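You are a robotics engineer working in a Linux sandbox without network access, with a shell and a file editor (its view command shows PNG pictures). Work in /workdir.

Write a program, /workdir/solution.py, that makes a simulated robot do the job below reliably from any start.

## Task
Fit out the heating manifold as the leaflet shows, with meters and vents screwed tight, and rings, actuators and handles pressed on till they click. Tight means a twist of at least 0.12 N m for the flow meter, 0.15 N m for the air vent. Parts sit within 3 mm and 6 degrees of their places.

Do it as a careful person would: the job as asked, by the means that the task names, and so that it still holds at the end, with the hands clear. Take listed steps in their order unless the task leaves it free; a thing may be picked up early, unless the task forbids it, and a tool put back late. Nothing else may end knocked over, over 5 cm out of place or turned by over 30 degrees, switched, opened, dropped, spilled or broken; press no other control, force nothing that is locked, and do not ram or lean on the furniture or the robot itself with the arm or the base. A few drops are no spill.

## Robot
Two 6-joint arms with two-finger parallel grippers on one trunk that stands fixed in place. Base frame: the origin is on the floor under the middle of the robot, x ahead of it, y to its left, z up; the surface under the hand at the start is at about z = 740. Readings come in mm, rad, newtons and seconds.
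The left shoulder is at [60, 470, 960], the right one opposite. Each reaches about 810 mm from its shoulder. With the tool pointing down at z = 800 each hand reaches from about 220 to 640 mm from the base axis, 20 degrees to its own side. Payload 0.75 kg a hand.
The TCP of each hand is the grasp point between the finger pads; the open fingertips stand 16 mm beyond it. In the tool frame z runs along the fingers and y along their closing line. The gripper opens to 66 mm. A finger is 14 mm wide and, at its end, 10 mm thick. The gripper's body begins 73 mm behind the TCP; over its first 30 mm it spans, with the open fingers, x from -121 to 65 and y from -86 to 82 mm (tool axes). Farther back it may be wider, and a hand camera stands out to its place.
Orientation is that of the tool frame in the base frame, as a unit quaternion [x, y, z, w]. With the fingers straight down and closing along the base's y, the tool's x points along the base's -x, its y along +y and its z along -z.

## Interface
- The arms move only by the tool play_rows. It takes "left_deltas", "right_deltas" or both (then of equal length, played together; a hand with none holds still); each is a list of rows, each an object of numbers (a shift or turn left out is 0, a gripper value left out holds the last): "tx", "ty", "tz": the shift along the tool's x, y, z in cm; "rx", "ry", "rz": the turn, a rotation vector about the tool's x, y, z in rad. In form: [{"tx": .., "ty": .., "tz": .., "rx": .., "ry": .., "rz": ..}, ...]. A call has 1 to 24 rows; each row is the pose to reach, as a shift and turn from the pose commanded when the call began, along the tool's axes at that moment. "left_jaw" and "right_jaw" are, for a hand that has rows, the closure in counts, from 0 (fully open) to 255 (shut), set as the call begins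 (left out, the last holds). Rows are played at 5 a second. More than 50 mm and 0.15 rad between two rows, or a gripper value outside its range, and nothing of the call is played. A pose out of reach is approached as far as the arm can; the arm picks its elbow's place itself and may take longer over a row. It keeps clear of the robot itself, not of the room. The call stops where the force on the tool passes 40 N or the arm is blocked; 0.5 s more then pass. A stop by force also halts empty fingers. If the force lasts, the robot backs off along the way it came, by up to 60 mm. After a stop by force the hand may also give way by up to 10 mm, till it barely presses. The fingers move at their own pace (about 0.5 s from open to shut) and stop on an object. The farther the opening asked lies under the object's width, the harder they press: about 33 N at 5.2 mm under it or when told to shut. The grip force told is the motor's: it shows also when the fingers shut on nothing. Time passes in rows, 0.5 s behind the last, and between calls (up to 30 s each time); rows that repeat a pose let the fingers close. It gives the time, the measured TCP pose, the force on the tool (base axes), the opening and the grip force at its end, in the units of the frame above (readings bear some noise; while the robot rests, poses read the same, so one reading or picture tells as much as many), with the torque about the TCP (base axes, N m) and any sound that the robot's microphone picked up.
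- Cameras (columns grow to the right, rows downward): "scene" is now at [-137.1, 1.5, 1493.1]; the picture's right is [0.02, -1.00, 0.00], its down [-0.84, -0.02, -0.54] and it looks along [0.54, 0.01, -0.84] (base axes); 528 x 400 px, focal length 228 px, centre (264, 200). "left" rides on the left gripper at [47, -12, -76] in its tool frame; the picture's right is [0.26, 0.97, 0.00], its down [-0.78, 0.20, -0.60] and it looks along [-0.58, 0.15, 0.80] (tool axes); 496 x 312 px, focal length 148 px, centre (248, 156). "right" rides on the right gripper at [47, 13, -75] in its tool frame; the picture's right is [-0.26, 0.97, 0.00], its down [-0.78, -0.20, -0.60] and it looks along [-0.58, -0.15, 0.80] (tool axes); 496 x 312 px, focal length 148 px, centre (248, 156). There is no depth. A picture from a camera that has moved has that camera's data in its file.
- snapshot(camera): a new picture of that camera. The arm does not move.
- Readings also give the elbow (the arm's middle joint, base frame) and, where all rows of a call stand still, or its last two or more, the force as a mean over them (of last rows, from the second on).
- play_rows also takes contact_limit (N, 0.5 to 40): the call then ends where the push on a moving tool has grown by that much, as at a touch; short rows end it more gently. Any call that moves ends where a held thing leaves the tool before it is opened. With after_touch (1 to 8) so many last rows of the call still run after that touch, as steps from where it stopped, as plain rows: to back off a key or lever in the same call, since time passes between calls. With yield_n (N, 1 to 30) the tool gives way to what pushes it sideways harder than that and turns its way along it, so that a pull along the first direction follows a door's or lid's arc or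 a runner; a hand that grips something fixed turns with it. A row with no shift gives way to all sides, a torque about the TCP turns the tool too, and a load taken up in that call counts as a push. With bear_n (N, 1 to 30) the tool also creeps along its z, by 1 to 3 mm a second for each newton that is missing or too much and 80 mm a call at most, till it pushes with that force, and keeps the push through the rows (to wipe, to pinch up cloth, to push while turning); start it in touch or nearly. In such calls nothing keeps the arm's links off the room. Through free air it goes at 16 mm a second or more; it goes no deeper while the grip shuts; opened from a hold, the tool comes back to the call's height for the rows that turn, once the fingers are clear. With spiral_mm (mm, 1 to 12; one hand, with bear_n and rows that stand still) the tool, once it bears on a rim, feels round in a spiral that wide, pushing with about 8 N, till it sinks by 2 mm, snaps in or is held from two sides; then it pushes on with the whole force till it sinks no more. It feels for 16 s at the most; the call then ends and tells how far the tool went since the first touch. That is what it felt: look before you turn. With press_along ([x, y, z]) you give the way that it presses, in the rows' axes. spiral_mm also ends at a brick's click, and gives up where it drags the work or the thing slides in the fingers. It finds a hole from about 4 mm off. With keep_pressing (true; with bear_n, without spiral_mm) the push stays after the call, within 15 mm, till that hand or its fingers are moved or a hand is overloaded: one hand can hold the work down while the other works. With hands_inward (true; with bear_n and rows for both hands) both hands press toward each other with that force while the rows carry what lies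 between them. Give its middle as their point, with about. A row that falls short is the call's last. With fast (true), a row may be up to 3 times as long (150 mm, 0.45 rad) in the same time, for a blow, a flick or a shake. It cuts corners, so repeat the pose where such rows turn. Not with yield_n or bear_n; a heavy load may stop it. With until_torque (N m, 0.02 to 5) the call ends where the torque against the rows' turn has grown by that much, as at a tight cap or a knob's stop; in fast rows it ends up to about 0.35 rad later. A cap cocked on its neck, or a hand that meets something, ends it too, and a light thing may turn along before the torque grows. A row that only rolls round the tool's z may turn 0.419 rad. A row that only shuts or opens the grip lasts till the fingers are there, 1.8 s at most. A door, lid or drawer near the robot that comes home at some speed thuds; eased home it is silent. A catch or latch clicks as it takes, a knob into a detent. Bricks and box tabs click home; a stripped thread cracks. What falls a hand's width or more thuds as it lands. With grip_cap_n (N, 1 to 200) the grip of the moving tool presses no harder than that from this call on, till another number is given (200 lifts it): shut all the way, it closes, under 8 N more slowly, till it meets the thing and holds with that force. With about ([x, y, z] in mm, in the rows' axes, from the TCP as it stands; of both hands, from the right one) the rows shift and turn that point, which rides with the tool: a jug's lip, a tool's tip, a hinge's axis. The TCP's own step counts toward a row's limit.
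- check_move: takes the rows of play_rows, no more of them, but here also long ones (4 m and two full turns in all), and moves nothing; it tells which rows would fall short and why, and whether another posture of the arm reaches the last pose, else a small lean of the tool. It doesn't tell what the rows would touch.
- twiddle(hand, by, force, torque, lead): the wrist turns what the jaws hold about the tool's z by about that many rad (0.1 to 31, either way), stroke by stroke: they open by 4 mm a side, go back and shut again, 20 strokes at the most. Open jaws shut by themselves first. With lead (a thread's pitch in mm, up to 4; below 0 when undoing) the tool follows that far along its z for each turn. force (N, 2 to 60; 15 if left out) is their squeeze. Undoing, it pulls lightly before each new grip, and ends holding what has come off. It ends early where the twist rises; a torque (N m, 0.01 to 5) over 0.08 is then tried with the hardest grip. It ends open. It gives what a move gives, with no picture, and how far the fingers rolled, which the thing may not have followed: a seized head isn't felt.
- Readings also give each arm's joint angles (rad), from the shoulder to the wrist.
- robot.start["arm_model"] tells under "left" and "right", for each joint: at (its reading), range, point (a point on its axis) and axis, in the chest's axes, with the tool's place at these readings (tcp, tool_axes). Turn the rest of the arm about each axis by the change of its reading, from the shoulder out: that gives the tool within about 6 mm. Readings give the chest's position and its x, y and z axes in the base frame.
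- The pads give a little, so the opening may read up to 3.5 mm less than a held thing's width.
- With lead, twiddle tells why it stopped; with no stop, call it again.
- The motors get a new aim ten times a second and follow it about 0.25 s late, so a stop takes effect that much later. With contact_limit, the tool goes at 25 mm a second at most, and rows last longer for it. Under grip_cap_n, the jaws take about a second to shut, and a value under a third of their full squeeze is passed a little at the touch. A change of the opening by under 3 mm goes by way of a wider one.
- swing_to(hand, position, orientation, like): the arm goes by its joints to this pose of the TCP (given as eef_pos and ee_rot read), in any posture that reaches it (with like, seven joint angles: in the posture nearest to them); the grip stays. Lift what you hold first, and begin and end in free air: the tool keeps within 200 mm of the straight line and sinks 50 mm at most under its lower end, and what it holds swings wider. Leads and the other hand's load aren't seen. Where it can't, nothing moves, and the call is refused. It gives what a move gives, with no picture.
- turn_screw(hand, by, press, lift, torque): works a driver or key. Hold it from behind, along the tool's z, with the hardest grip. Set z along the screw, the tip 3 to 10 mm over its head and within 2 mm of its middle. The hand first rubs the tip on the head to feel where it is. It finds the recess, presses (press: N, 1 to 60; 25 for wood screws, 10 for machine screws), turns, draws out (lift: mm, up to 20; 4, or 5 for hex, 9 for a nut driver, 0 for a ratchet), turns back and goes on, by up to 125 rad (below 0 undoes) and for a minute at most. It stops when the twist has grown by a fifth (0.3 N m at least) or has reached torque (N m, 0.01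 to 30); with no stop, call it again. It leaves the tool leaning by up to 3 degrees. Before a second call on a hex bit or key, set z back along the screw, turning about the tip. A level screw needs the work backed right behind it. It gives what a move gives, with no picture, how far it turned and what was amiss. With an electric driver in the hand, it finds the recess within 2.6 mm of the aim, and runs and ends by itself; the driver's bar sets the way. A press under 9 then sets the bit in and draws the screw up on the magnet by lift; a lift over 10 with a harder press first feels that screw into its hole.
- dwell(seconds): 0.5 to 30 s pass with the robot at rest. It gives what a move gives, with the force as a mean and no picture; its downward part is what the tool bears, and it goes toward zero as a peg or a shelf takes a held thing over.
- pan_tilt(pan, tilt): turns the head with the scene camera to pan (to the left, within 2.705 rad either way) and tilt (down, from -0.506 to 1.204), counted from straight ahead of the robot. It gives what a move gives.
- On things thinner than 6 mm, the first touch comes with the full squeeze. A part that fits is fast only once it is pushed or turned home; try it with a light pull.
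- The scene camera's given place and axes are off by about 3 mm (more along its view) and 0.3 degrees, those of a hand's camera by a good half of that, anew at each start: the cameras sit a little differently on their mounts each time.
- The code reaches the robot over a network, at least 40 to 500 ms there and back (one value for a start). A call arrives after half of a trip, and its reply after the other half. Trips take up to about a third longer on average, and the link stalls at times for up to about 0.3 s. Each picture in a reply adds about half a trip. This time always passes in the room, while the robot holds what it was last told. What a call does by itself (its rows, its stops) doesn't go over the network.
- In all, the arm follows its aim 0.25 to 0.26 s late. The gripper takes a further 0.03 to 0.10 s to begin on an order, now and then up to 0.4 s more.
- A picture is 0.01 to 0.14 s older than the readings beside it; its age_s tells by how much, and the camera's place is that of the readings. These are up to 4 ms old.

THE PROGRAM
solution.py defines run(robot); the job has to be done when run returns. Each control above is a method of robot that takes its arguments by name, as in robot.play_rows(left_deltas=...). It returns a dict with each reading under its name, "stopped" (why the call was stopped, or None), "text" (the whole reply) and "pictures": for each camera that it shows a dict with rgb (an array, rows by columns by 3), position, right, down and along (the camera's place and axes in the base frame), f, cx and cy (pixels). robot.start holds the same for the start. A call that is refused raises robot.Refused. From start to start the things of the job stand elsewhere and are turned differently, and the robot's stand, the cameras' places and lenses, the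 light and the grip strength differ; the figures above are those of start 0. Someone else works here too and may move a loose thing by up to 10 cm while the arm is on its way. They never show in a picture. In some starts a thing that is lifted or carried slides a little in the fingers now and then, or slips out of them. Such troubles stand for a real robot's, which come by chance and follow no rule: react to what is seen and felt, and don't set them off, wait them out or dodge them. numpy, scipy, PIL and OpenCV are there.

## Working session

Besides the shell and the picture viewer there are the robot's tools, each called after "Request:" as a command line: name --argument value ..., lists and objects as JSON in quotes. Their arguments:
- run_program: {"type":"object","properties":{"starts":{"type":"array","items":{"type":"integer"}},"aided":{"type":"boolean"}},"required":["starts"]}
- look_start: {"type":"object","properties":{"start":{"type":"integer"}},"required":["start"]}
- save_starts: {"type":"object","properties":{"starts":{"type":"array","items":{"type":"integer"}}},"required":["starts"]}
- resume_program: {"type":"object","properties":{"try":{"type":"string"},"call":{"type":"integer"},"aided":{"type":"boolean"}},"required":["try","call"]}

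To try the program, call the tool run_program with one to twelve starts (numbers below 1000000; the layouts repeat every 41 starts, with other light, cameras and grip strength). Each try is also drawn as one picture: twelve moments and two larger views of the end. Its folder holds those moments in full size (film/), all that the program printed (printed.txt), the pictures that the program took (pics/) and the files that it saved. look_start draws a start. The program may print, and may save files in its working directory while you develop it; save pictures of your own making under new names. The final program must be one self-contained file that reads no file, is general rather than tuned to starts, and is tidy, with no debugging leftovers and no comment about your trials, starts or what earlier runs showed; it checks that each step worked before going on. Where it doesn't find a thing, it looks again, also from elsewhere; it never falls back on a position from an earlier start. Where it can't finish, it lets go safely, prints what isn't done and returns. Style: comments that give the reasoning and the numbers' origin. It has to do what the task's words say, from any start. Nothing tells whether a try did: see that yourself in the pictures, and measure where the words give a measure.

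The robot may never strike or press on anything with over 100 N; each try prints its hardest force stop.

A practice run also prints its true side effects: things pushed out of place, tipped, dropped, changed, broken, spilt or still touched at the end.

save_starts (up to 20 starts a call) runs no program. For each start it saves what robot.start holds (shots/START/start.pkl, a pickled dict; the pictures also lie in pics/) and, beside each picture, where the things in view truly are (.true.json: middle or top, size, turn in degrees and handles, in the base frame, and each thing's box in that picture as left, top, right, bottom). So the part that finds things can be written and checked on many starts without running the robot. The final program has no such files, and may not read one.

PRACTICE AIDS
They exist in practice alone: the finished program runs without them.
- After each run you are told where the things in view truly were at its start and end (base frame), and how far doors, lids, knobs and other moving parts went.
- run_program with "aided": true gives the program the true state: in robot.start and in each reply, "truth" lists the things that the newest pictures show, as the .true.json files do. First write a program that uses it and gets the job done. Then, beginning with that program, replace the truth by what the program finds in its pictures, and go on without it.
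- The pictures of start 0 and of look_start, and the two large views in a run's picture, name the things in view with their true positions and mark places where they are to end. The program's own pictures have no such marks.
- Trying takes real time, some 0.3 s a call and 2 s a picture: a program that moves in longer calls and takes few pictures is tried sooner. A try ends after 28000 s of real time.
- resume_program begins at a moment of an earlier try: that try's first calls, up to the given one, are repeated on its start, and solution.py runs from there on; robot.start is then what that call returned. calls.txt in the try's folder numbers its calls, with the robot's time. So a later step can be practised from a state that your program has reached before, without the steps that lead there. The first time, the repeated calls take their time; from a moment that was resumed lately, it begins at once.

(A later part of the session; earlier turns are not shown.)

```bash
cd /workdir; cat > stats.py <<'E'
import json,collections,numpy as np
allp=collections.defaultdict(list)
for s in range(43):
    seen={}
    for c in ['scene','left','right']:
        for t in json.load(open(f'shots/{s}/pics/000_{c}.true.json'))['things']:
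            seen[(t['name'],tuple(t['centre']))]=t
    cnt=collections.Counter(k[0] for k in seen)
    print(s,len(seen),[(t['name'],t['tilt'],t['foot_top_z']) for t in seen.values() if t['tilt']>3 or t['foot_top_z'][0] not in (740,754)], set(cnt)-{'valve insert','dial thermometer','inlet cap','flow meter','lock ring','valve actuator'})
    for t in seen.values(): allp[t['name']].append(t['centre'])
for k,v in allp.items():
    v=np.array(v); print(k,len(v),v.min(0),v.max(0))
E
python3 stats.py
```

```text
0 16 [('inlet cap', 180, [740.0, 760.0])] set()
1 16 [('valve insert', 81, [733.0, 770.0]), ('flow meter', 6, [753.0, 828.0])] set()
2 16 [] set()
3 16 [('valve insert', 147, [732.0, 775.0])] set()
4 16 [('inlet cap', 25, [739.0, 776.0]), ('flow meter', 68, [748.0, 803.0])] set()
5 16 [('inlet cap', 0, [755.0, 776.0]), ('inlet cap', 180, [740.0, 760.0])] set()
6 16 [] set()
7 16 [('flow meter', 95, [744.0, 784.0])] set()
8 16 [('lock ring', 45, [739.0, 770.0]), ('valve actuator', 90, [733.0, 787.0]), ('valve actuator', 91, [732.0, 788.0]), ('air vent', 90, [763.0, 806.0])] {'air vent'}
9 16 [('valve actuator', 90, [740.0, 779.0]), ('lock ring', 36, [736.0, 771.0])] set()
10 16 [('dial thermometer', 56, [722.0, 783.0]), ('flow meter', 95, [744.0, 784.0]), ('valve actuator', 90, [737.0, 783.0]), ('lock ring', 41, [739.0, 769.0])] set()
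11 16 [('inlet cap', 180, [740.0, 760.0]), ('inlet cap', 30, [740.0, 777.0]), ('flow meter', 96, [743.0, 785.0]), ('valve actuator', 90, [734.0, 786.0]), ('flow meter', 95, [736.0, 765.0])] set()
12 16 [('valve insert', 81, [738.0, 765.0]), ('lock ring', 40, [736.0, 772.0])] set()
13 16 [('inlet cap', 25, [740.0, 775.0])] set()
14 16 [('valve actuator', 90, [734.0, 786.0])] set()
15 16 [('dial thermometer', 180, [740.0, 774.0]), ('inlet cap', 26, [739.0, 776.0]), ('lock ring', 45, [740.0, 769.0])] set()
16 16 [('valve actuator', 90, [734.0, 786.0]), ('valve actuator', 90, [734.0, 786.0])] set()
17 16 [('dial thermometer', 56, [736.0, 797.0]), ('inlet cap', 27, [740.0, 775.0])] set()
18 16 [('flow meter', 95, [750.0, 779.0]), ('lock ring', 40, [736.0, 772.0])] set()
19 16 [('valve actuator', 90, [732.0, 788.0])] set()
20 16 [] set()
21 16 [('inlet cap', 34, [740.0, 778.0]), ('flow meter', 0, [756.0, 828.0])] set()
22 16 [] set()
23 16 [('valve insert', 81, [734.0, 768.0]), ('dial thermometer', 56, [741.0, 792.0]), ('lock ring', 49, [740.0, 770.0])] set()
24 16 [('dial thermometer', 55, [725.0, 780.0]), ('flow meter', 95, [730.0, 770.0])] set()
25 16 [('lock ring', 39, [738.0, 770.0])] set()
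26 16 [('dial thermometer', 56, [735.0, 798.0])] set()
27 16 [('valve insert', 6, [753.0, 787.0]), ('lock ring', 45, [738.0, 772.0])] set()
28 16 [('lock ring', 41, [738.0, 771.0])] set()
29 16 [('valve insert', 81, [734.0, 768.0]), ('dial thermometer', 90, [734.0, 784.0])] set()
30 16 [('inlet cap', 28, [737.0, 779.0]), ('lock ring', 41, [736.0, 772.0])] set()
31 16 [('valve insert', 81, [734.0, 768.0]), ('dial thermometer', 0, [756.0, 790.0]), ('lock ring', 48, [737.0, 773.0]), ('flow meter', 95, [744.0, 784.0])] set()
32 16 [('valve insert', 6, [753.0, 787.0]), ('dial thermometer', 56, [736.0, 797.0]), ('inlet cap', 25, [740.0, 775.0])] set()
33 16 [('valve insert', 81, [734.0, 768.0]), ('valve insert', 81, [734.0, 768.0]), ('dial thermometer', 0, [756.0, 790.0]), ('inlet cap', 27, [740.0, 776.0]), ('lock ring', 41, [740.0, 769.0])] set()
34 16 [('valve insert', 81, [734.0, 768.0]), ('inlet cap', 25, [739.0, 776.0]), ('flow meter', 95, [744.0, 784.0]), ('flow meter', 95, [744.0, 784.0])] set()
35 16 [('valve insert', 6, [753.0, 787.0]), ('dial thermometer', 0, [756.0, 790.0])] set()
36 16 [('inlet cap', 0, [755.0, 776.0])] set()
37 16 [('lock ring', 40, [736.0, 772.0]), ('flow meter', 95, [744.0, 784.0])] set()
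38 16 [] set()
39 16 [('flow meter', 100, [727.0, 772.0])] set()
40 16 [('valve insert', 81, [733.0, 770.0]), ('dial thermometer', 25, [731.0, 783.0]), ('flow meter', 0, [756.0, 828.0])] set()
41 16 [('inlet cap', 180, [740.0, 760.0])] set()
42 16 [('valve insert', 81, [733.0, 770.0]), ('flow meter', 6, [753.0, 828.0])] set()
valve insert 128 [ 252. -150.  751.] [664. 397. 770.]
dial thermometer 86 [ 252. -104.  752.] [650. 449. 773.]
inlet cap 86 [ 279. -227.  750.] [681. 357. 765.]
flow meter 129 [ 243. -143.  749.] [665. 384. 792.]
lock ring 129 [ 293. -151.  746.] [681. 429. 760.]
valve actuator 129 [ 287. -132.  760.] [690. 429. 780.]
air vent 1 [469. 175. 785.] [469. 175. 785.]
```

```bash
cd /workdir; cat > solution.py <<'E'
import numpy as np, pickle, time
from scipy.spatial.transform import Rotation as Rot
def down(yaw=0,pitch=0):
    return Rot.from_euler('z',yaw,degrees=True)*Rot.from_euler('y',-pitch,degrees=True)*Rot.from_quat([0,1,0,0])
def run(robot):
    import os
    print(os.getcwd(), os.listdir('.'))
    print(robot.start.keys())
    if 'truth' in robot.start: print(robot.start['truth'])
    def go(p,R):
        t=time.time()
        try:
            r=robot.swing_to(hand='right',position=[float(x) for x in p],orientation=[float(x) for x in R.as_quat()])
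            print(p,r['text'],time.time()-t)
        except robot.Refused as e: print('refused',p,e)
        t=time.time()
        r=robot.snapshot(camera='right')
        print(r.keys(),time.time()-t)
        if 'truth' in r: print(r['truth'])
    go([520,-210,1000],down(10,35))
    for z,x in ((990,660),(920,630),(860,600)):
        for y in (-70,-160,-250,-340):
            go([x,y,z],down(10,35))
    go([380,-350,950],down(0,0))
    go([450,-350,920],down(0,0))
    go([450,-250,920],down(0,0))
E
```

```text
(no output)
```

Request:
run_program --starts '[0]' --aided true

```text
start 0: the program ran to its end; ended at 29 s after 32 calls; force stops 0; side effects: none; picture: runs/004_start0/film.png
truly, at the start (base frame, mm): valve insert middle [364.0, 105.0, 769.0], turned 51.0 degrees; valve insert middle [621.0, 183.0, 755.0], turned -154.0 degrees; valve insert middle [571.0, 57.0, 769.0], turned -51.0 degrees; dial thermometer middle [499.0, 139.0, 771.0], turned 95.0 degrees; inlet cap middle [296.0, 119.0, 750.0], turned 94.0 degrees; dial thermometer middle [309.0, -33.0, 757.0], turned 104.0 degrees; inlet cap middle [423.0, -175.0, 750.0], turned 18.0 degrees; flow meter middle [359.0, 55.0, 790.0], turned 101.0 degrees; lock ring middle [403.0, 259.0, 746.0], turned -105.0 degrees; valve actuator middle [559.0, 140.0, 780.0], turned 136.0 degrees; flow meter middle [438.0, 90.0, 790.0], turned 116.0 degrees; lock ring middle [336.0, 255.0, 746.0], turned -111.0 degrees; valve actuator middle [501.0, 274.0, 766.0], turned 127.0 degrees; flow meter middle [537.0, -48.0, 790.0], turned -70.0 degrees; lock ring middle [541.0, -151.0, 746.0], turned 156.0 degrees; valve actuator middle [643.0, 130.0, 766.0], turned -13.0 degrees
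truly, at the end (base frame, mm): valve insert middle [364.0, 105.0, 769.0], turned 51.0 degrees; valve insert middle [621.0, 183.0, 755.0], turned -154.0 degrees; valve insert middle [571.0, 57.0, 769.0], turned -51.0 degrees; dial thermometer middle [499.0, 139.0, 771.0], turned 95.0 degrees; inlet cap middle [296.0, 119.0, 750.0], turned 94.0 degrees; dial thermometer middle [309.0, -33.0, 757.0], turned 104.0 degrees; inlet cap middle [423.0, -175.0, 750.0], turned 18.0 degrees; flow meter middle [359.0, 55.0, 790.0], turned 101.0 degrees; lock ring middle [403.0, 259.0, 746.0], turned -105.0 degrees; valve actuator middle [559.0, 140.0, 780.0], turned 136.0 degrees; flow meter middle [438.0, 90.0, 790.0], turned 116.0 degrees; lock ring middle [336.0, 255.0, 746.0], turned -111.0 degrees; valve actuator middle [501.0, 274.0, 766.0], turned 127.0 degrees; flow meter middle [537.0, -48.0, 790.0], turned -70.0 degrees; lock ring middle [541.0, -151.0, 746.0], turned 156.0 degrees; valve actuator middle [643.0, 130.0, 766.0], turned -13.0 degrees
18.5]
chest position: [0.1, 0.1, 959.9]
chest axes: [[1.0, 0.0, 0.0], [0.0, 1.0, 0.0], [0.0, 0.0, 1.0]]
head pan, tilt: [0.023, 0.995] 0.4767186641693115
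dict_keys(['stopped', 'text', 'taken', 'truth', 'pictures']) 0.5404617786407471
[{'name': 'valve insert', 'centre': [364.0, 105.0, 769.0], 'size': [23.0, 23.0, 31.0], 'yaw': 51.0, 'tilt': 0, 'foot_top_z': [754.0, 785.0]}, {'name': 'valve insert', 'centre': [621.0, 183.0, 755.0], 'size': [23.0, 23.0, 31.0], 'yaw': -154.0, 'tilt': 0, 'foot_top_z': [740.0, 771.0]}, {'name': 'valve insert', 'centre': [571.0, 57.0, 769.0], 'size': [23.0, 23.0, 31.0], 'yaw': -51.0, 'tilt': 0, 'foot_top_z': [754.0, 785.0]}, {'name': 'dial thermometer', 'centre': [499.0, 139.0, 771.0], 'size': [38.0, 38.0, 34.0], 'yaw': 95.0, 'tilt': 0, 'foot_top_z': [754.0, 788.0]}, {'name': 'inlet cap', 'centre': [296.0, 119.0, 750.0], 'size': [38.0, 38.0, 20.0], 'yaw': 94.0, 'tilt': 0, 'foot_top_z': [740.0, 760.0]}, {'name': 'dial thermometer', 'centre': [309.0, -33.0, 757.0], 'size': [38.0, 38.0, 34.0], 'yaw': 104.0, 'tilt': 0, 'foot_top_z': [740.0, 774.0]}, {'name': 'inlet cap', 'centre': [423.0, -175.0, 750.0], 'size': [38.0, 38.0, 20.0], 'yaw': 18.0, 'tilt': 180, 'foot_top_z': [740.0, 760.0]}, {'name': 'flow meter', 'centre': [359.0, 55.0, 790.0], 'size': [27.0, 23.0, 72.0], 'yaw': 101.0, 'tilt': 0, 'foot_top_z': [754.0, 826.0]}, {'name': 'lock ring', 'centre': [403.0, 259.0, 746.0], 'size': [29.0, 29.0, 13.0], 'yaw': -105.0, 'tilt': 0, 'foot_top_z': [740.0, 753.0]}, {'name': 'valve actuator', 'centre': [559.0, 140.0, 780.0], 'size': [39.0, 39.0, 52.0], 'yaw': 136.0, 'tilt': 0, 'foot_top_z': [754.0, 807.0]}, {'name': 'flow meter', 'centre': [438.0, 90.0, 790.0], 'size': [27.0, 23.0, 72.0], 'yaw': 116.0, 'tilt': 0, 'foot_top_z': [754.0, 826.0]}, {'name': 'lock ring', 'centre': [336.0, 255.0, 746.0], 'size': [29.0, 29.0, 13.0], 'yaw': -111.0, 'tilt': 0, 'foot_top_z': [740.0, 753.0]}, {'name': 'valve actuator',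 'centre': [501.0, 274.0, 766.0], 'size': [39.0, 39.0, 52.0], 'yaw': 127.0, 'tilt': 0, 'foot_top_z': [740.0, 793.0]}, {'name': 'flow meter', 'centre': [537.0, -48.0, 790.0], 'size': [27.0, 23.0, 72.0], 'yaw': -70.0, 'tilt': 0, 'foot_top_z': [754.0, 826.0]}, {'name': 'lock ring', 'centre': [541.0, -151.0, 746.0], 'size': [29.0, 29.0, 13.0], 'yaw': 156.0, 'tilt': 0, 'foot_top_z': [740.0, 753.0]}, {'name': 'valve actuator', 'centre': [643.0, 130.0, 766.0], 'size': [39.0, 39.0, 52.0], 'yaw': -13.0, 'tilt': 0, 'foot_top_z': [740.0, 793.0]}]
```

```bash
cd /workdir; ls -R runs | head -80; cat runs/004_start0/calls.txt | cut -c1-250 | head -10; cut -c1-300 runs/004_start0/printed.txt | head -60; cat runs/004_start0/pics/002_right.json
```

```text
runs:
004_start0

runs/004_start0:
calls.txt
film
film.png
pics
printed.txt
solution.py

runs/004_start0/film:
00_0s.png
01_5s.png
02_5s.png
03_11s.png
04_11s.png
05_16s.png
06_16s.png
07_21s.png
08_21s.png
09_27s.png
10_27s.png
11_29s.png

runs/004_start0/pics:
000_left.json
000_left.png
000_right.json
000_right.png
000_scene.json
000_scene.png
002_right.json
002_right.png
004_right.json
004_right.png
006_right.json
006_right.png
009_right.json
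009_right.png
011_right.json
011_right.png
014_right.json
014_right.png
016_right.json
016_right.png
018_right.json
018_right.png
021_right.json
021_right.png
023_right.json
023_right.png
025_right.json
025_right.png
028_right.json
028_right.png
030_right.json
030_right.png
032_right.json
032_right.png
035_right.json
035_right.png
037_right.json
037_right.png
1 1.9 s swing_to
2 2.1 s snapshot
3 2.6 s snapshot
4 4.9 s swing_to
5 5.1 s snapshot
6 6.7 s swing_to
7 6.9 s snapshot
8 8.2 s swing_to
9 8.5 s snapshot
10 10.5 s swing_to
/workdir/runs/004_start0 ['.link', 'solution.py', 'printed.txt', 'pics']
dict_keys(['stopped', 'text', 'clock', 'left_eef_pos', 'left_ee_rot', 'left_ft_force', 'left_moment', 'left_width', 'left_finger_force', 'left_joint angles', 'left_elbow', 'right_eef_pos', 'right_ee_rot', 'right_ft_force', 'right_moment', 'right_width', 'right_finger_force', 'right_joint angles', 'r
[{'name': 'valve insert', 'centre': [364.0, 105.0, 769.0], 'size': [23.0, 23.0, 31.0], 'yaw': 51.0, 'tilt': 0, 'foot_top_z': [754.0, 785.0]}, {'name': 'valve insert', 'centre': [621.0, 183.0, 755.0], 'size': [23.0, 23.0, 31.0], 'yaw': -154.0, 'tilt': 0, 'foot_top_z': [740.0, 771.0]}, {'name': 'valve
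[520, -210, 1000] clock: 1.9
left_eef_pos: [432.0, 294.1, 1034.5]
left_ee_rot: [0.002, 1.0, 0.005, -0.01]
left_ft_force: [-0.9, 0.7, -0.7]
left_moment: [0.02, -0.03, -0.01]
left_width: 65.9
left_finger_force: 0.1
left_joint angles: [0.443, 0.194, 0.0, 1.407, -0.002, 1.564, 0.438]
left_elbow: [164.1, 417.9, 1242.3]
right_eef_pos: [519.0, -208.3, 982.6]
right_ee_rot: [-0.082, 0.956, 0.02, 0.282]
right_ft_force: [2.6, 1.8, 0.1]
right_moment: [0.02, 0.02, 0.01]
right_width: 66.0
right_finger_force: 0.2
right_joint angles: [0.607, 0.279, 0.0, 1.566, -0.335, 0.799, 0.609]
right_elbow: [174.7, -389.1, 1231.8]
chest position: [0.1, 0.1, 959.9]
chest axes: [[1.0, 0.0, 0.0], [0.0, 1.0, 0.0], [0.0, 0.0, 1.0]]
head pan, tilt: [0.023, 0.995] 0.7057816982269287
dict_keys(['stopped', 'text', 'taken', 'truth', 'pictures']) 0.5025420188903809
[{'name': 'valve insert', 'centre': [364.0, 105.0, 769.0], 'size': [23.0, 23.0, 31.0], 'yaw': 51.0, 'tilt': 0, 'foot_top_z': [754.0, 785.0]}, {'name': 'valve insert', 'centre': [621.0, 183.0, 755.0], 'size': [23.0, 23.0, 31.0], 'yaw': -154.0, 'tilt': 0, 'foot_top_z': [740.0, 771.0]}, {'name': 'valve
refused [660, -70, 990] it found no way there; nothing moved
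dict_keys(['stopped', 'text', 'taken', 'truth', 'pictures']) 0.3970932960510254
[{'name': 'valve insert', 'centre': [364.0, 105.0, 769.0], 'size': [23.0, 23.0, 31.0], 'yaw': 51.0, 'tilt': 0, 'foot_top_z': [754.0, 785.0]}, {'name': 'valve insert', 'centre': [621.0, 183.0, 755.0], 'size': [23.0, 23.0, 31.0], 'yaw': -154.0, 'tilt': 0, 'foot_top_z': [740.0, 771.0]}, {'name': 'valve
[660, -160, 990] clock: 4.9
left_eef_pos: [432.1, 294.1, 1034.6]
left_ee_rot: [0.002, 1.0, 0.006, -0.01]
left_ft_force: [-1.0, 0.6, -0.4]
left_moment: [0.02, -0.01, 0.0]
left_width: 65.9
left_finger_force: 0.0
left_joint angles: [0.443, 0.194, 0.0, 1.407, -0.002, 1.566, 0.438]
left_elbow: [164.1, 417.9, 1242.3]
right_eef_pos: [656.5, -158.5, 975.1]
right_ee_rot: [-0.085, 0.955, 0.019, 0.285]
right_ft_force: [-5.8, -2.7, -1.7]
right_moment: [0.02, -0.02, -0.01]
right_width: 66.0
right_finger_force: 0.0
right_joint angles: [0.543, 0.915, 0.0, 0.501, -0.225, 1.19, 0.391]
right_elbow: [294.8, -329.9, 1096.0]
chest position: [0.1, 0.1, 959.9]
chest axes: [[1.0, 0.0, 0.0], [0.0, 1.0, 0.0], [0.0, 0.0, 1.0]]
head pan, tilt: [0.023, 0.995] 0.780858039855957
dict_keys(['stopped', 'text', 'taken', 'truth', 'pictures']) 0.4825584888458252
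[{'name': 'valve insert', 'centre': [364.0, 105.0, 769.0], 'size': [23.0, 23.0, 31.0], 'yaw': 51.0, 'tilt': 0, 'foot_top_z': [754.0, 785.0]}, {'name': 'valve insert', 'centre': [621.0, 183.0, 755.0], 'size': [23.0, 23.0, 31.0], 'yaw': -154.0, 'tilt': 0, 'foot_top_z': [740.0, 771.0]}, {'name': 'valve
[660, -250, 990] clock: 6.7
left_eef_pos: [432.1, 294.0, 1034.6]
left_ee_rot: [0.002, 1.0, 0.006, -0.01]
left_ft_force: [-0.7, 0.4, 0.4]
left_moment: [-0.01, -0.07, 0.0]
left_width: 65.9
left_finger_force: 0.0
left_joint angles: [0.443, 0.194, 0.0, 1.405, -0.002, 1.566, 0.438]
left_elbow: [164.1, 417.9, 1242.3]
right_eef_pos: [659.8, -250.4, 963.5]
{"position": [436.9, -210.0, 1019.9], "right": [0.0464, 0.9906, 0.1287], "down": [0.3557, -0.1367, 0.9246], "along": [0.9335, 0.0028, -0.3587], "f": 148.2, "cx": 248.0, "cy": 156.0, "age_s": 0.034}
```

View /workdir/runs/004_start0/film.png

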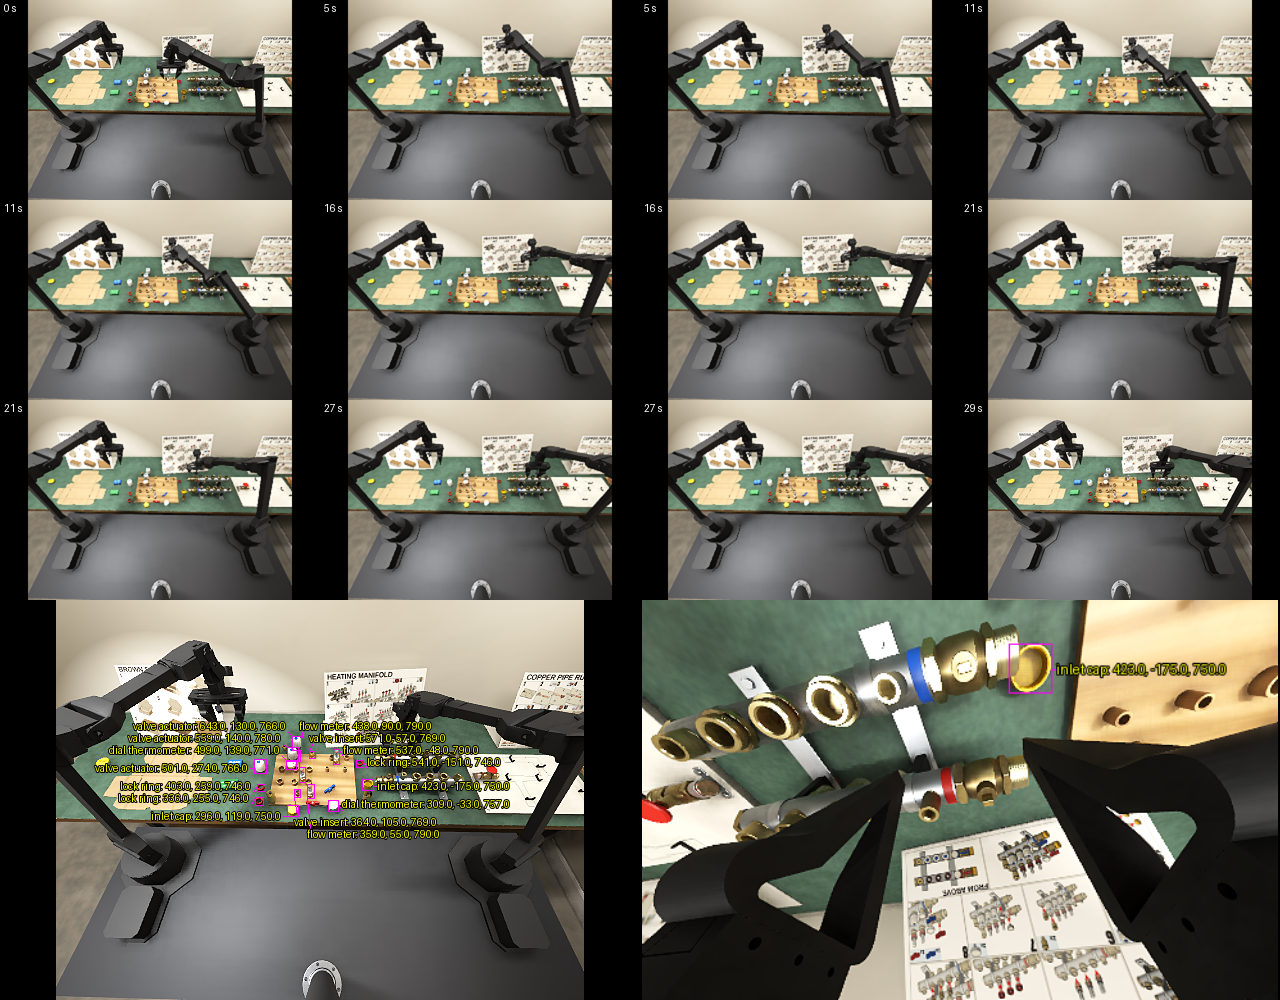

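```bash
cd /workdir; cat > mont.py <<'E'
import sys
from PIL import Image, ImageDraw
def mont(files,out,cols=2,scale=1.6,rot=False,crop=None):
    ims=[]
    for f in files:
        im=Image.open(f).convert('RGB')
        if crop: im=im.crop(crop)
        if rot: im=im.rotate(180)
        im=im.resize((int(im.width*scale),int(im.height*scale)),Image.LANCZOS)
        d=ImageDraw.Draw(im); d.rectangle((0,0,110,12),fill=(0,0,0)); d.text((2,0),f.split('/')[-1][:-4],fill=(255,255,0))
        ims.append(im)
    w=max(i.width for i in ims);h=max(i.height for i in ims)
    W=Image.new('RGB',(w*cols,h*((len(ims)+cols-1)//cols)))
    for i,im in enumerate(ims): W.paste(im,((i%cols)*w,(i//cols)*h))
    W.save(out)
if __name__=='__main__':
    import argparse
    p=argparse.ArgumentParser(); p.add_argument('out'); p.add_argument('files',nargs='+'); p.add_argument('-c',type=int,default=2); p.add_argument('-s',type=float,default=1.6); p.add_argument('-r',action='store_true'); p.add_argument('--crop')
    a=p.parse_args(); mont(a.files,a.out,a.c,a.s,a.r,tuple(map(int,a.crop.split(','))) if a.crop else None)
E
python3 mont.py v/a.png -r -c 3 -s 1.2 runs/004_start0/pics/0{06,09,11,14,16,18,21,23,25,28,30,32}_right.png
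```

```text
(no output)
```

View /workdir/v/a.png

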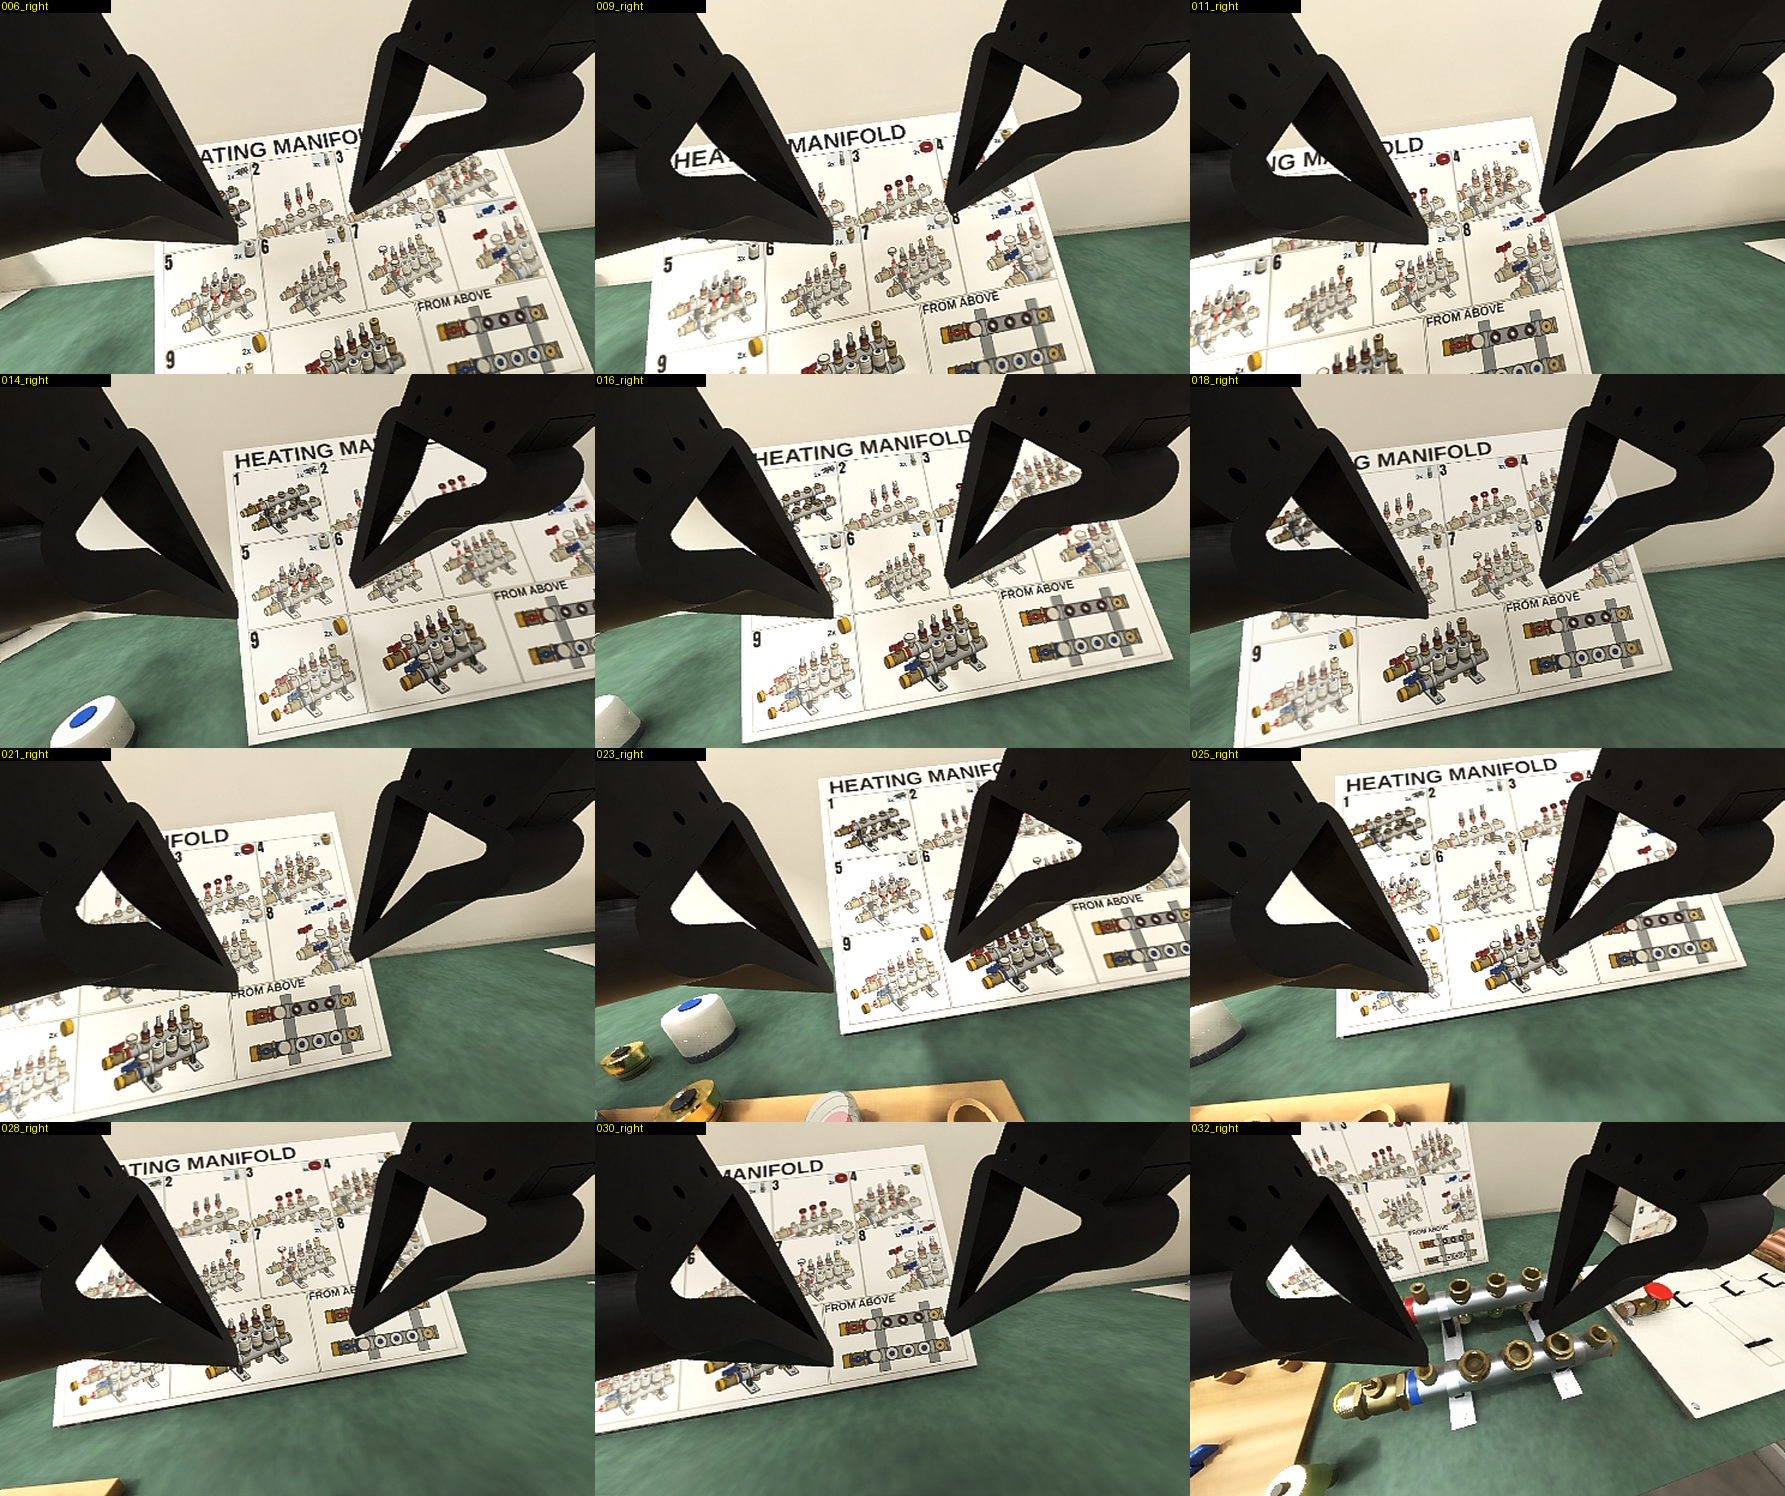

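```bash
cd /workdir; python3 -c "
from PIL import Image
def c(n,box,s):
    im=Image.open(f'runs/004_start0/pics/{n}_right.png').rotate(180).crop(box); return im.resize((im.width*s,im.height*s),Image.BICUBIC)
W=Image.new('RGB',(1500,1500))
W.paste(c('018',(40,170,410,310),4),(0,0))
W.paste(c('009',(40,100,410,310),4),(0,570))
W.save('v/a.png')
W=Image.new('RGB',(1500,1300))
W.paste(c('037',(0,0,496,312),2),(0,0))
W.paste(c('035',(0,0,496,312),2),(0,630))
W.save('v/b.png')
"
```

```text
(no output)
```

View /workdir/v/a.png

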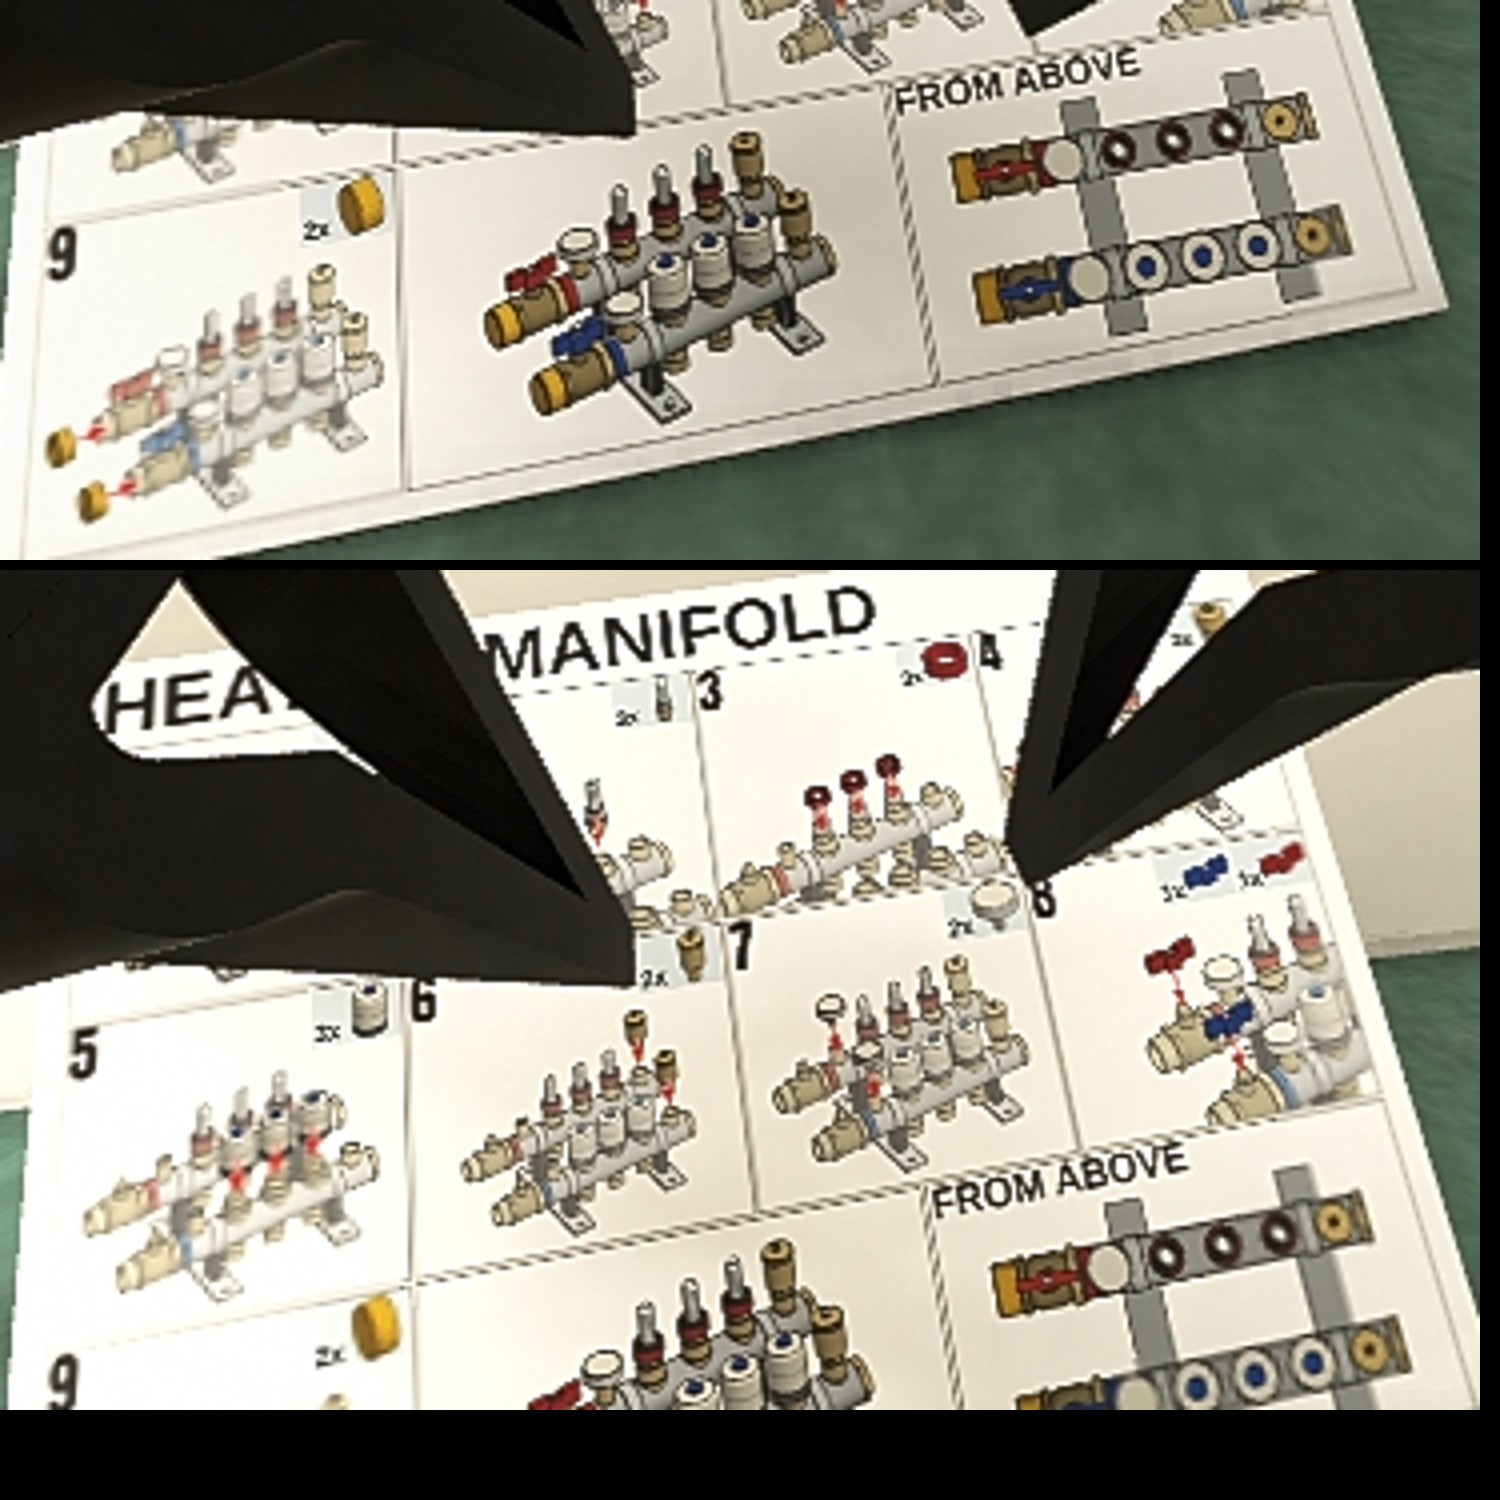

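View /workdir/v/b.png

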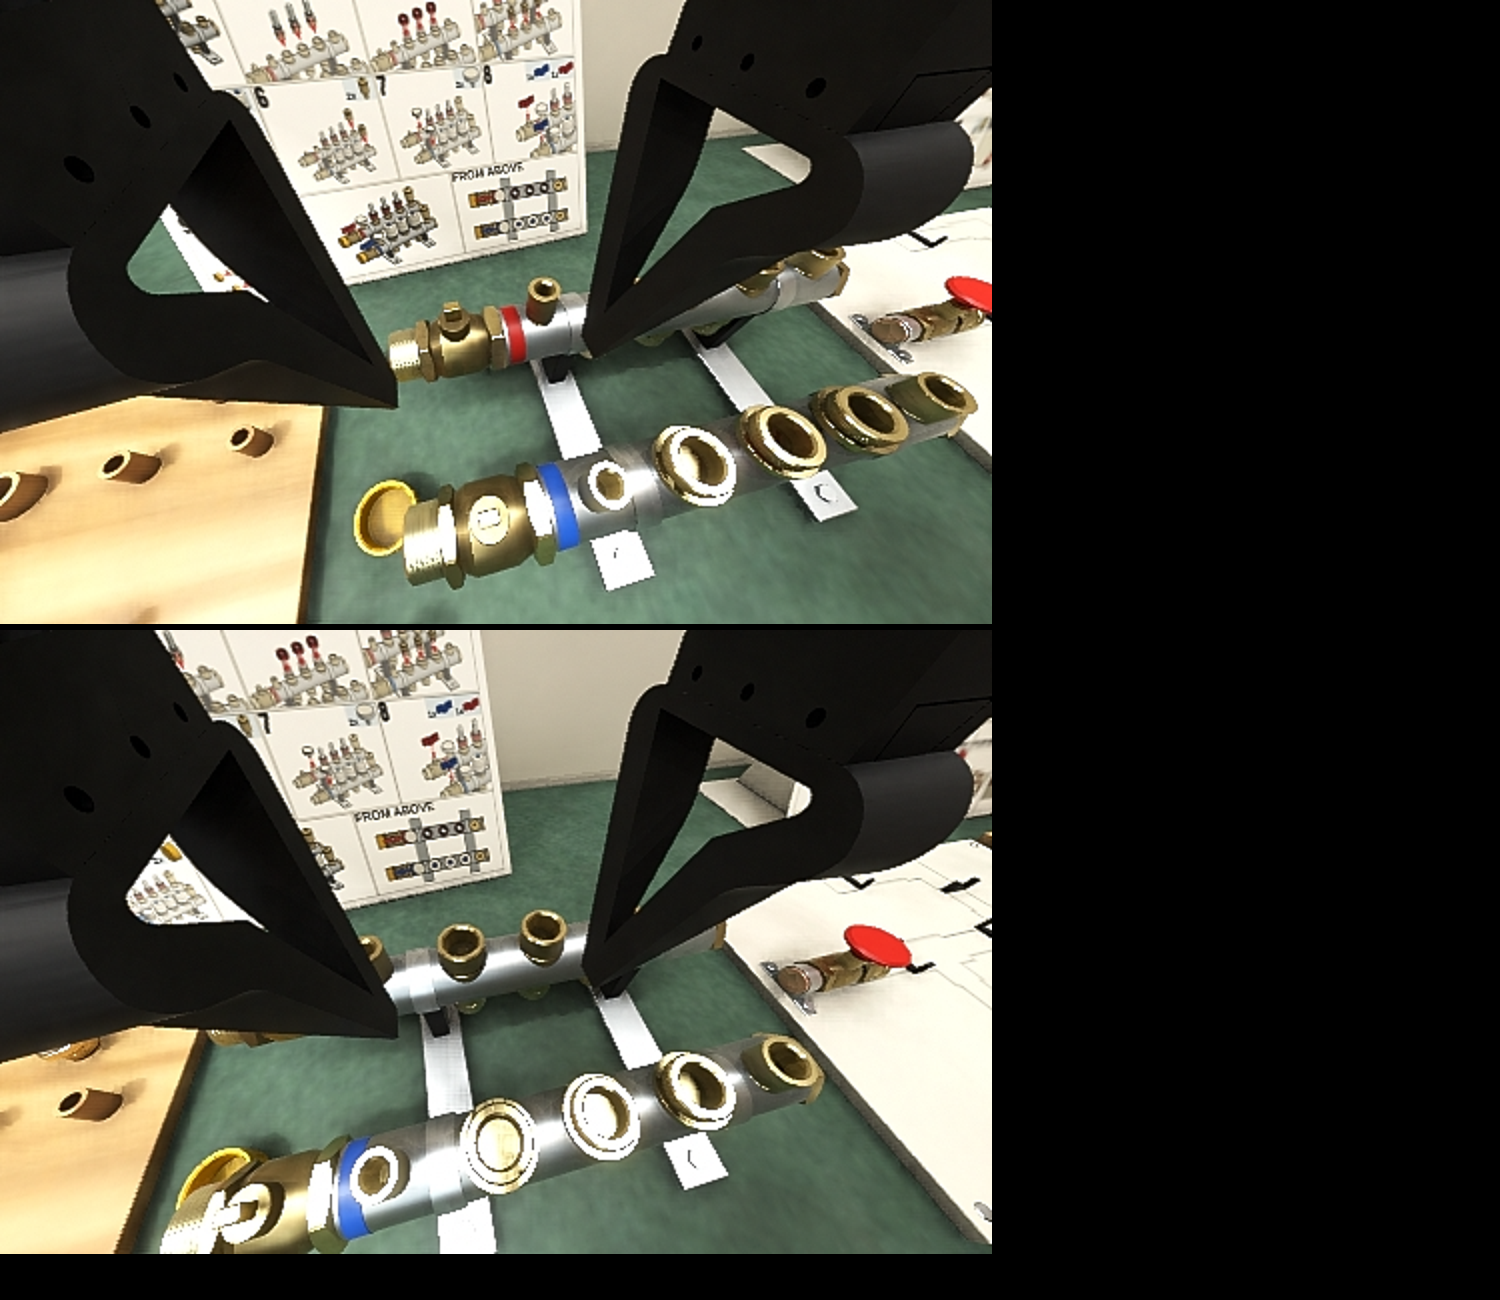

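```bash
cd /workdir; lscpu | egrep "Model name|Flags|MHz|L2|L3|Thread" | cut -c1-1500; python3 - <<'E'
import numpy as np,time,cv2
a=np.random.rand(2000,2000).astype('f')
for i in range(3):
    t=time.time(); a@a; print(16/(time.time()-t),'GFLOPS')
a=np.random.rand(100000,288).astype('f');b=np.random.rand(288,32).astype('f')
for i in range(3):
    t=time.time(); a@b; print(1e5*288*32*2/1e9/(time.time()-t),'GFLOPS')
print([l for l in cv2.getBuildInformation().split('\n') if any(k in l for k in ['To be built','Parallel','Baseline','Dispatched','IPP'])])
import pkgutil; print(sorted(m.name for m in pkgutil.iter_modules() if 'site-packages' in str(m.module_finder)))
E
df -h /workdir /tmp
cat > kin.py <<'E'
import numpy as np
from scipy.spatial.transform import Rotation as Rot
def rx(a): c,s=np.cos(a),np.sin(a); return np.array([[1,0,0],[0,c,-s],[0,s,c]])
def ry(a): c,s=np.cos(a),np.sin(a); return np.array([[c,0,s],[0,1,0],[-s,0,c]])
def rz(a): c,s=np.cos(a),np.sin(a); return np.array([[c,-s,0],[s,c,0],[0,0,1]])
SG={'left':-1,'right':1}
def fk(hand,q,L=199.7):
    s=SG[hand]
    p=np.array([60.,-470*s,960]); R=rz(s*q[0])@ry(q[1])
    p=p+R@[60,0,300]; R=R@ry(q[2]); p=p+R@[0,0,300]
    R=R@rz(s*q[3])@ry(q[4])@rz(s*q[5])
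    return p+R[:,2]*L,R
def q6(r,h): return np.array(r[h+'_joint angles'])[[0,1,3,4,5,6]]
if __name__=='__main__':
    import pickle
    for s in range(8):
        d=pickle.load(open(f'shots/{s}/start.pkl','rb'))
        for h in SG:
            m=d['arm_model'][h]
            p,R=fk(h,np.array(m['at'])[[0,1,3,4,5,6]])
            Rr=Rot.from_quat(d[h+'_ee_rot']).as_matrix()
            c=d['pictures'][h]; Rc=np.array([c['right'],c['down'],c['along']]).T
            print(s,h,(p-d[h+'_eef_pos']).round(1),(p-m['tcp']-np.array([0,0,960])).round(1),Rot.from_matrix(R.T@Rr).as_rotvec().round(4),(R.T@(c['position']-p)).round(1),Rot.from_matrix(R.T@Rc).as_rotvec(degrees=True).round(2),c['f'],c['rgb'].shape, m['point'][1])
        print(d['chest position'],d['pictures']['scene']['position'],d['pictures']['scene']['f'],d['head pan, tilt'])
E
python3 kin.py
```

```text
324.14416955669117 GFLOPS
351.00981233131785 GFLOPS
356.637654048711 GFLOPS
73.92653317013463 GFLOPS
128.3548526971161 GFLOPS
138.55726454943007 GFLOPS
['    Baseline:                    SSE SSE2 SSE3', '    Dispatched code generation:  SSE4_1 SSE4_2 AVX FP16 AVX2 AVX512_SKX', '    To be built:                 calib3d core dnn features2d flann gapi highgui imgcodecs imgproc ml objdetect photo python3 stitching video videoio', '  Parallel framework:            pthreads', '    Intel IPP:                   2022.1.0 [2022.1.0]', '    Intel IPP IW:                sources (2022.1.0)']
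['OpenGL', 'PIL', 'absl', 'etils', 'fsspec', 'glfw', 'importlib_resources', 'mujoco', 'numpy', 'scipy', 'typing_extensions', 'zipp']
Filesystem      Size  Used Avail Use% Mounted on
/dev/vda        252G  1.5G   80G   2% /
/dev/vda        252G  1.5G   80G   2% /
0 left [ 0.5 -0.3  0. ] [ 0.3 -0.1  0. ] [ 0.0008 -0.0007 -0.0017] [ 47.3 -12.2 -74.8] [-31.16 -24.03  72.32] 148.2 (312, 496, 3) [60.0, 470.0, 0.0]
0 right [ 0.1  0.2 -0.1] [ 0.1  0.3 -0.2] [ 0.     -0.0015  0.0015] [ 48.   12.  -75.1] [-25.68 -33.45 100.77] 148.2 (312, 496, 3) [60.0, -470.0, 0.0]
[0.1, 0.1, 959.9] [-137.1    1.5 1493.1] 227.7 [0.023, 0.995]
1 left [ 0.3 -0.1  0.2] [ 0.3 -0.2  0.1] [ 0.0009 -0.0013 -0.0015] [ 47.  -12.1 -75.1] [-31.18 -24.04  72.39] 148.2 (312, 496, 3) [60.0, 470.0, 0.0]
1 right [ 0.2  0.2 -0.1] [ 0.2  0.3 -0.2] [ 0.0015 -0.0015  0.0003] [ 48.2  11.9 -75. ] [-25.69 -33.45 100.83] 148.2 (312, 496, 3) [60.0, -470.0, 0.0]
[0.1, 0.1, 960.0] [-130.9   16.1 1503.2] 211.8 [0.208, 0.859]
2 left [ 0.5 -0.3  0.1] [ 0.4 -0.1  0.1] [ 0.     -0.001  -0.0005] [ 47.7 -12.7 -74.7] [-31.17 -23.98  72.41] 148.2 (312, 496, 3) [60.0, 470.0, 0.0]
2 right [ 0.1  0.3 -0.1] [ 0.1  0.3 -0.2] [-0.0005 -0.0001  0.0009] [ 47.7  13.2 -75.2] [-25.66 -33.44 100.83] 148.2 (312, 496, 3) [60.0, -470.0, 0.0]
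[0.2, -0.1, 960.1] [-127.8    4.5 1505.6] 236.3 [0.058, 0.827]
3 left [ 0.5 -0.1  0.1] [ 0.3 -0.1  0.1] [-0.0006  0.0008 -0.0012] [ 47.4 -12.6 -75. ] [-31.17 -23.99  72.49] 148.2 (312, 496, 3) [60.0, 470.0, 0.0]
3 right [ 0.   0.1 -0.3] [ 0.1  0.3 -0.2] [-0.0005 -0.0006  0.0013] [ 48.2  12.4 -75.1] [-25.67 -33.39 100.93] 148.2 (312, 496, 3) [60.0, -470.0, 0.0]
[0.1, -0.1, 960.1] [-134.4   13.9 1497.8] 221.9 [0.19, 0.929]
4 left [ 0.1 -0.2 -0.1] [ 0.2 -0.3 -0.2] [ 0.0004 -0.0013  0.0004] [ 47.1 -12.  -75.1] [-31.2  -24.    72.38] 148.2 (312, 496, 3) [60.0, 470.0, 0.0]
4 right [ 0.   0.4 -0.1] [0.2 0.3 0.1] [-0.0002 -0.0008  0.0013] [ 48.1  11.6 -74.7] [-25.71 -33.44 100.83] 148.2 (312, 496, 3) [60.0, -470.0, 0.0]
[-0.0, 0.0, 960.0] [-1.3920e+02  1.1000e+00  1.4908e+03] 252.9 [0.016, 1.03]
5 left [ 0.3 -0.3 -0. ] [ 0.3 -0.2  0.1] [ 0.0009  0.0003 -0.0005] [ 47.8 -12.6 -74.8] [-31.14 -23.98  72.36] 148.2 (312, 496, 3) [60.0, 470.0, 0.0]
5 right [ 0.2  0.3 -0.3] [ 0.2  0.3 -0.2] [-0.0002  0.      0.0012] [ 47.6  13.3 -74.9] [-25.65 -33.4  100.8 ] 148.2 (312, 496, 3) [60.0, -470.0, 0.0]
[-0.2, -0.1, 960.0] [-141.6   -8.2 1488.9] 251.0 [-0.124, 1.058]
6 left [ 0.2 -0.4 -0.1] [ 0.3 -0.3  0. ] [ 0.001  -0.0006 -0.0004] [ 47.4 -12.3 -74.9] [-31.17 -24.04  72.4 ] 148.2 (312, 496, 3) [60.0, 470.0, 0.0]
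6 right [ 0.1  0.4 -0.3] [ 0.1  0.3 -0.3] [ 0.0015 -0.0018  0.001 ] [ 47.   13.  -75.1] [-25.69 -33.44 100.85] 148.2 (312, 496, 3) [60.0, -470.0, 0.0]
[-0.1, -0.1, 959.9] [-128.3   10.5 1505.8] 221.4 [0.133, 0.826]
7 left [ 0.5 -0.6  0.1] [ 0.3 -0.2  0.1] [ 0.0004  0.0004 -0.0007] [ 47.8 -12.2 -74.8] [-31.19 -23.93  72.3 ] 148.2 (312, 496, 3) [60.0, 470.0, 0.0]
7 right [ 0.1  0.2 -0.2] [ 0.1  0.2 -0.3] [0.0007 0.0005 0.0003] [ 46.4  12.6 -75.1] [-25.68 -33.35 100.71] 148.2 (312, 496, 3) [60.0, -470.0, 0.0]
[-0.1, 0.0, 960.0] [-129.7    3.7 1502.7] 198.8 [0.049, 0.866]bash: lscpu: command not found
```

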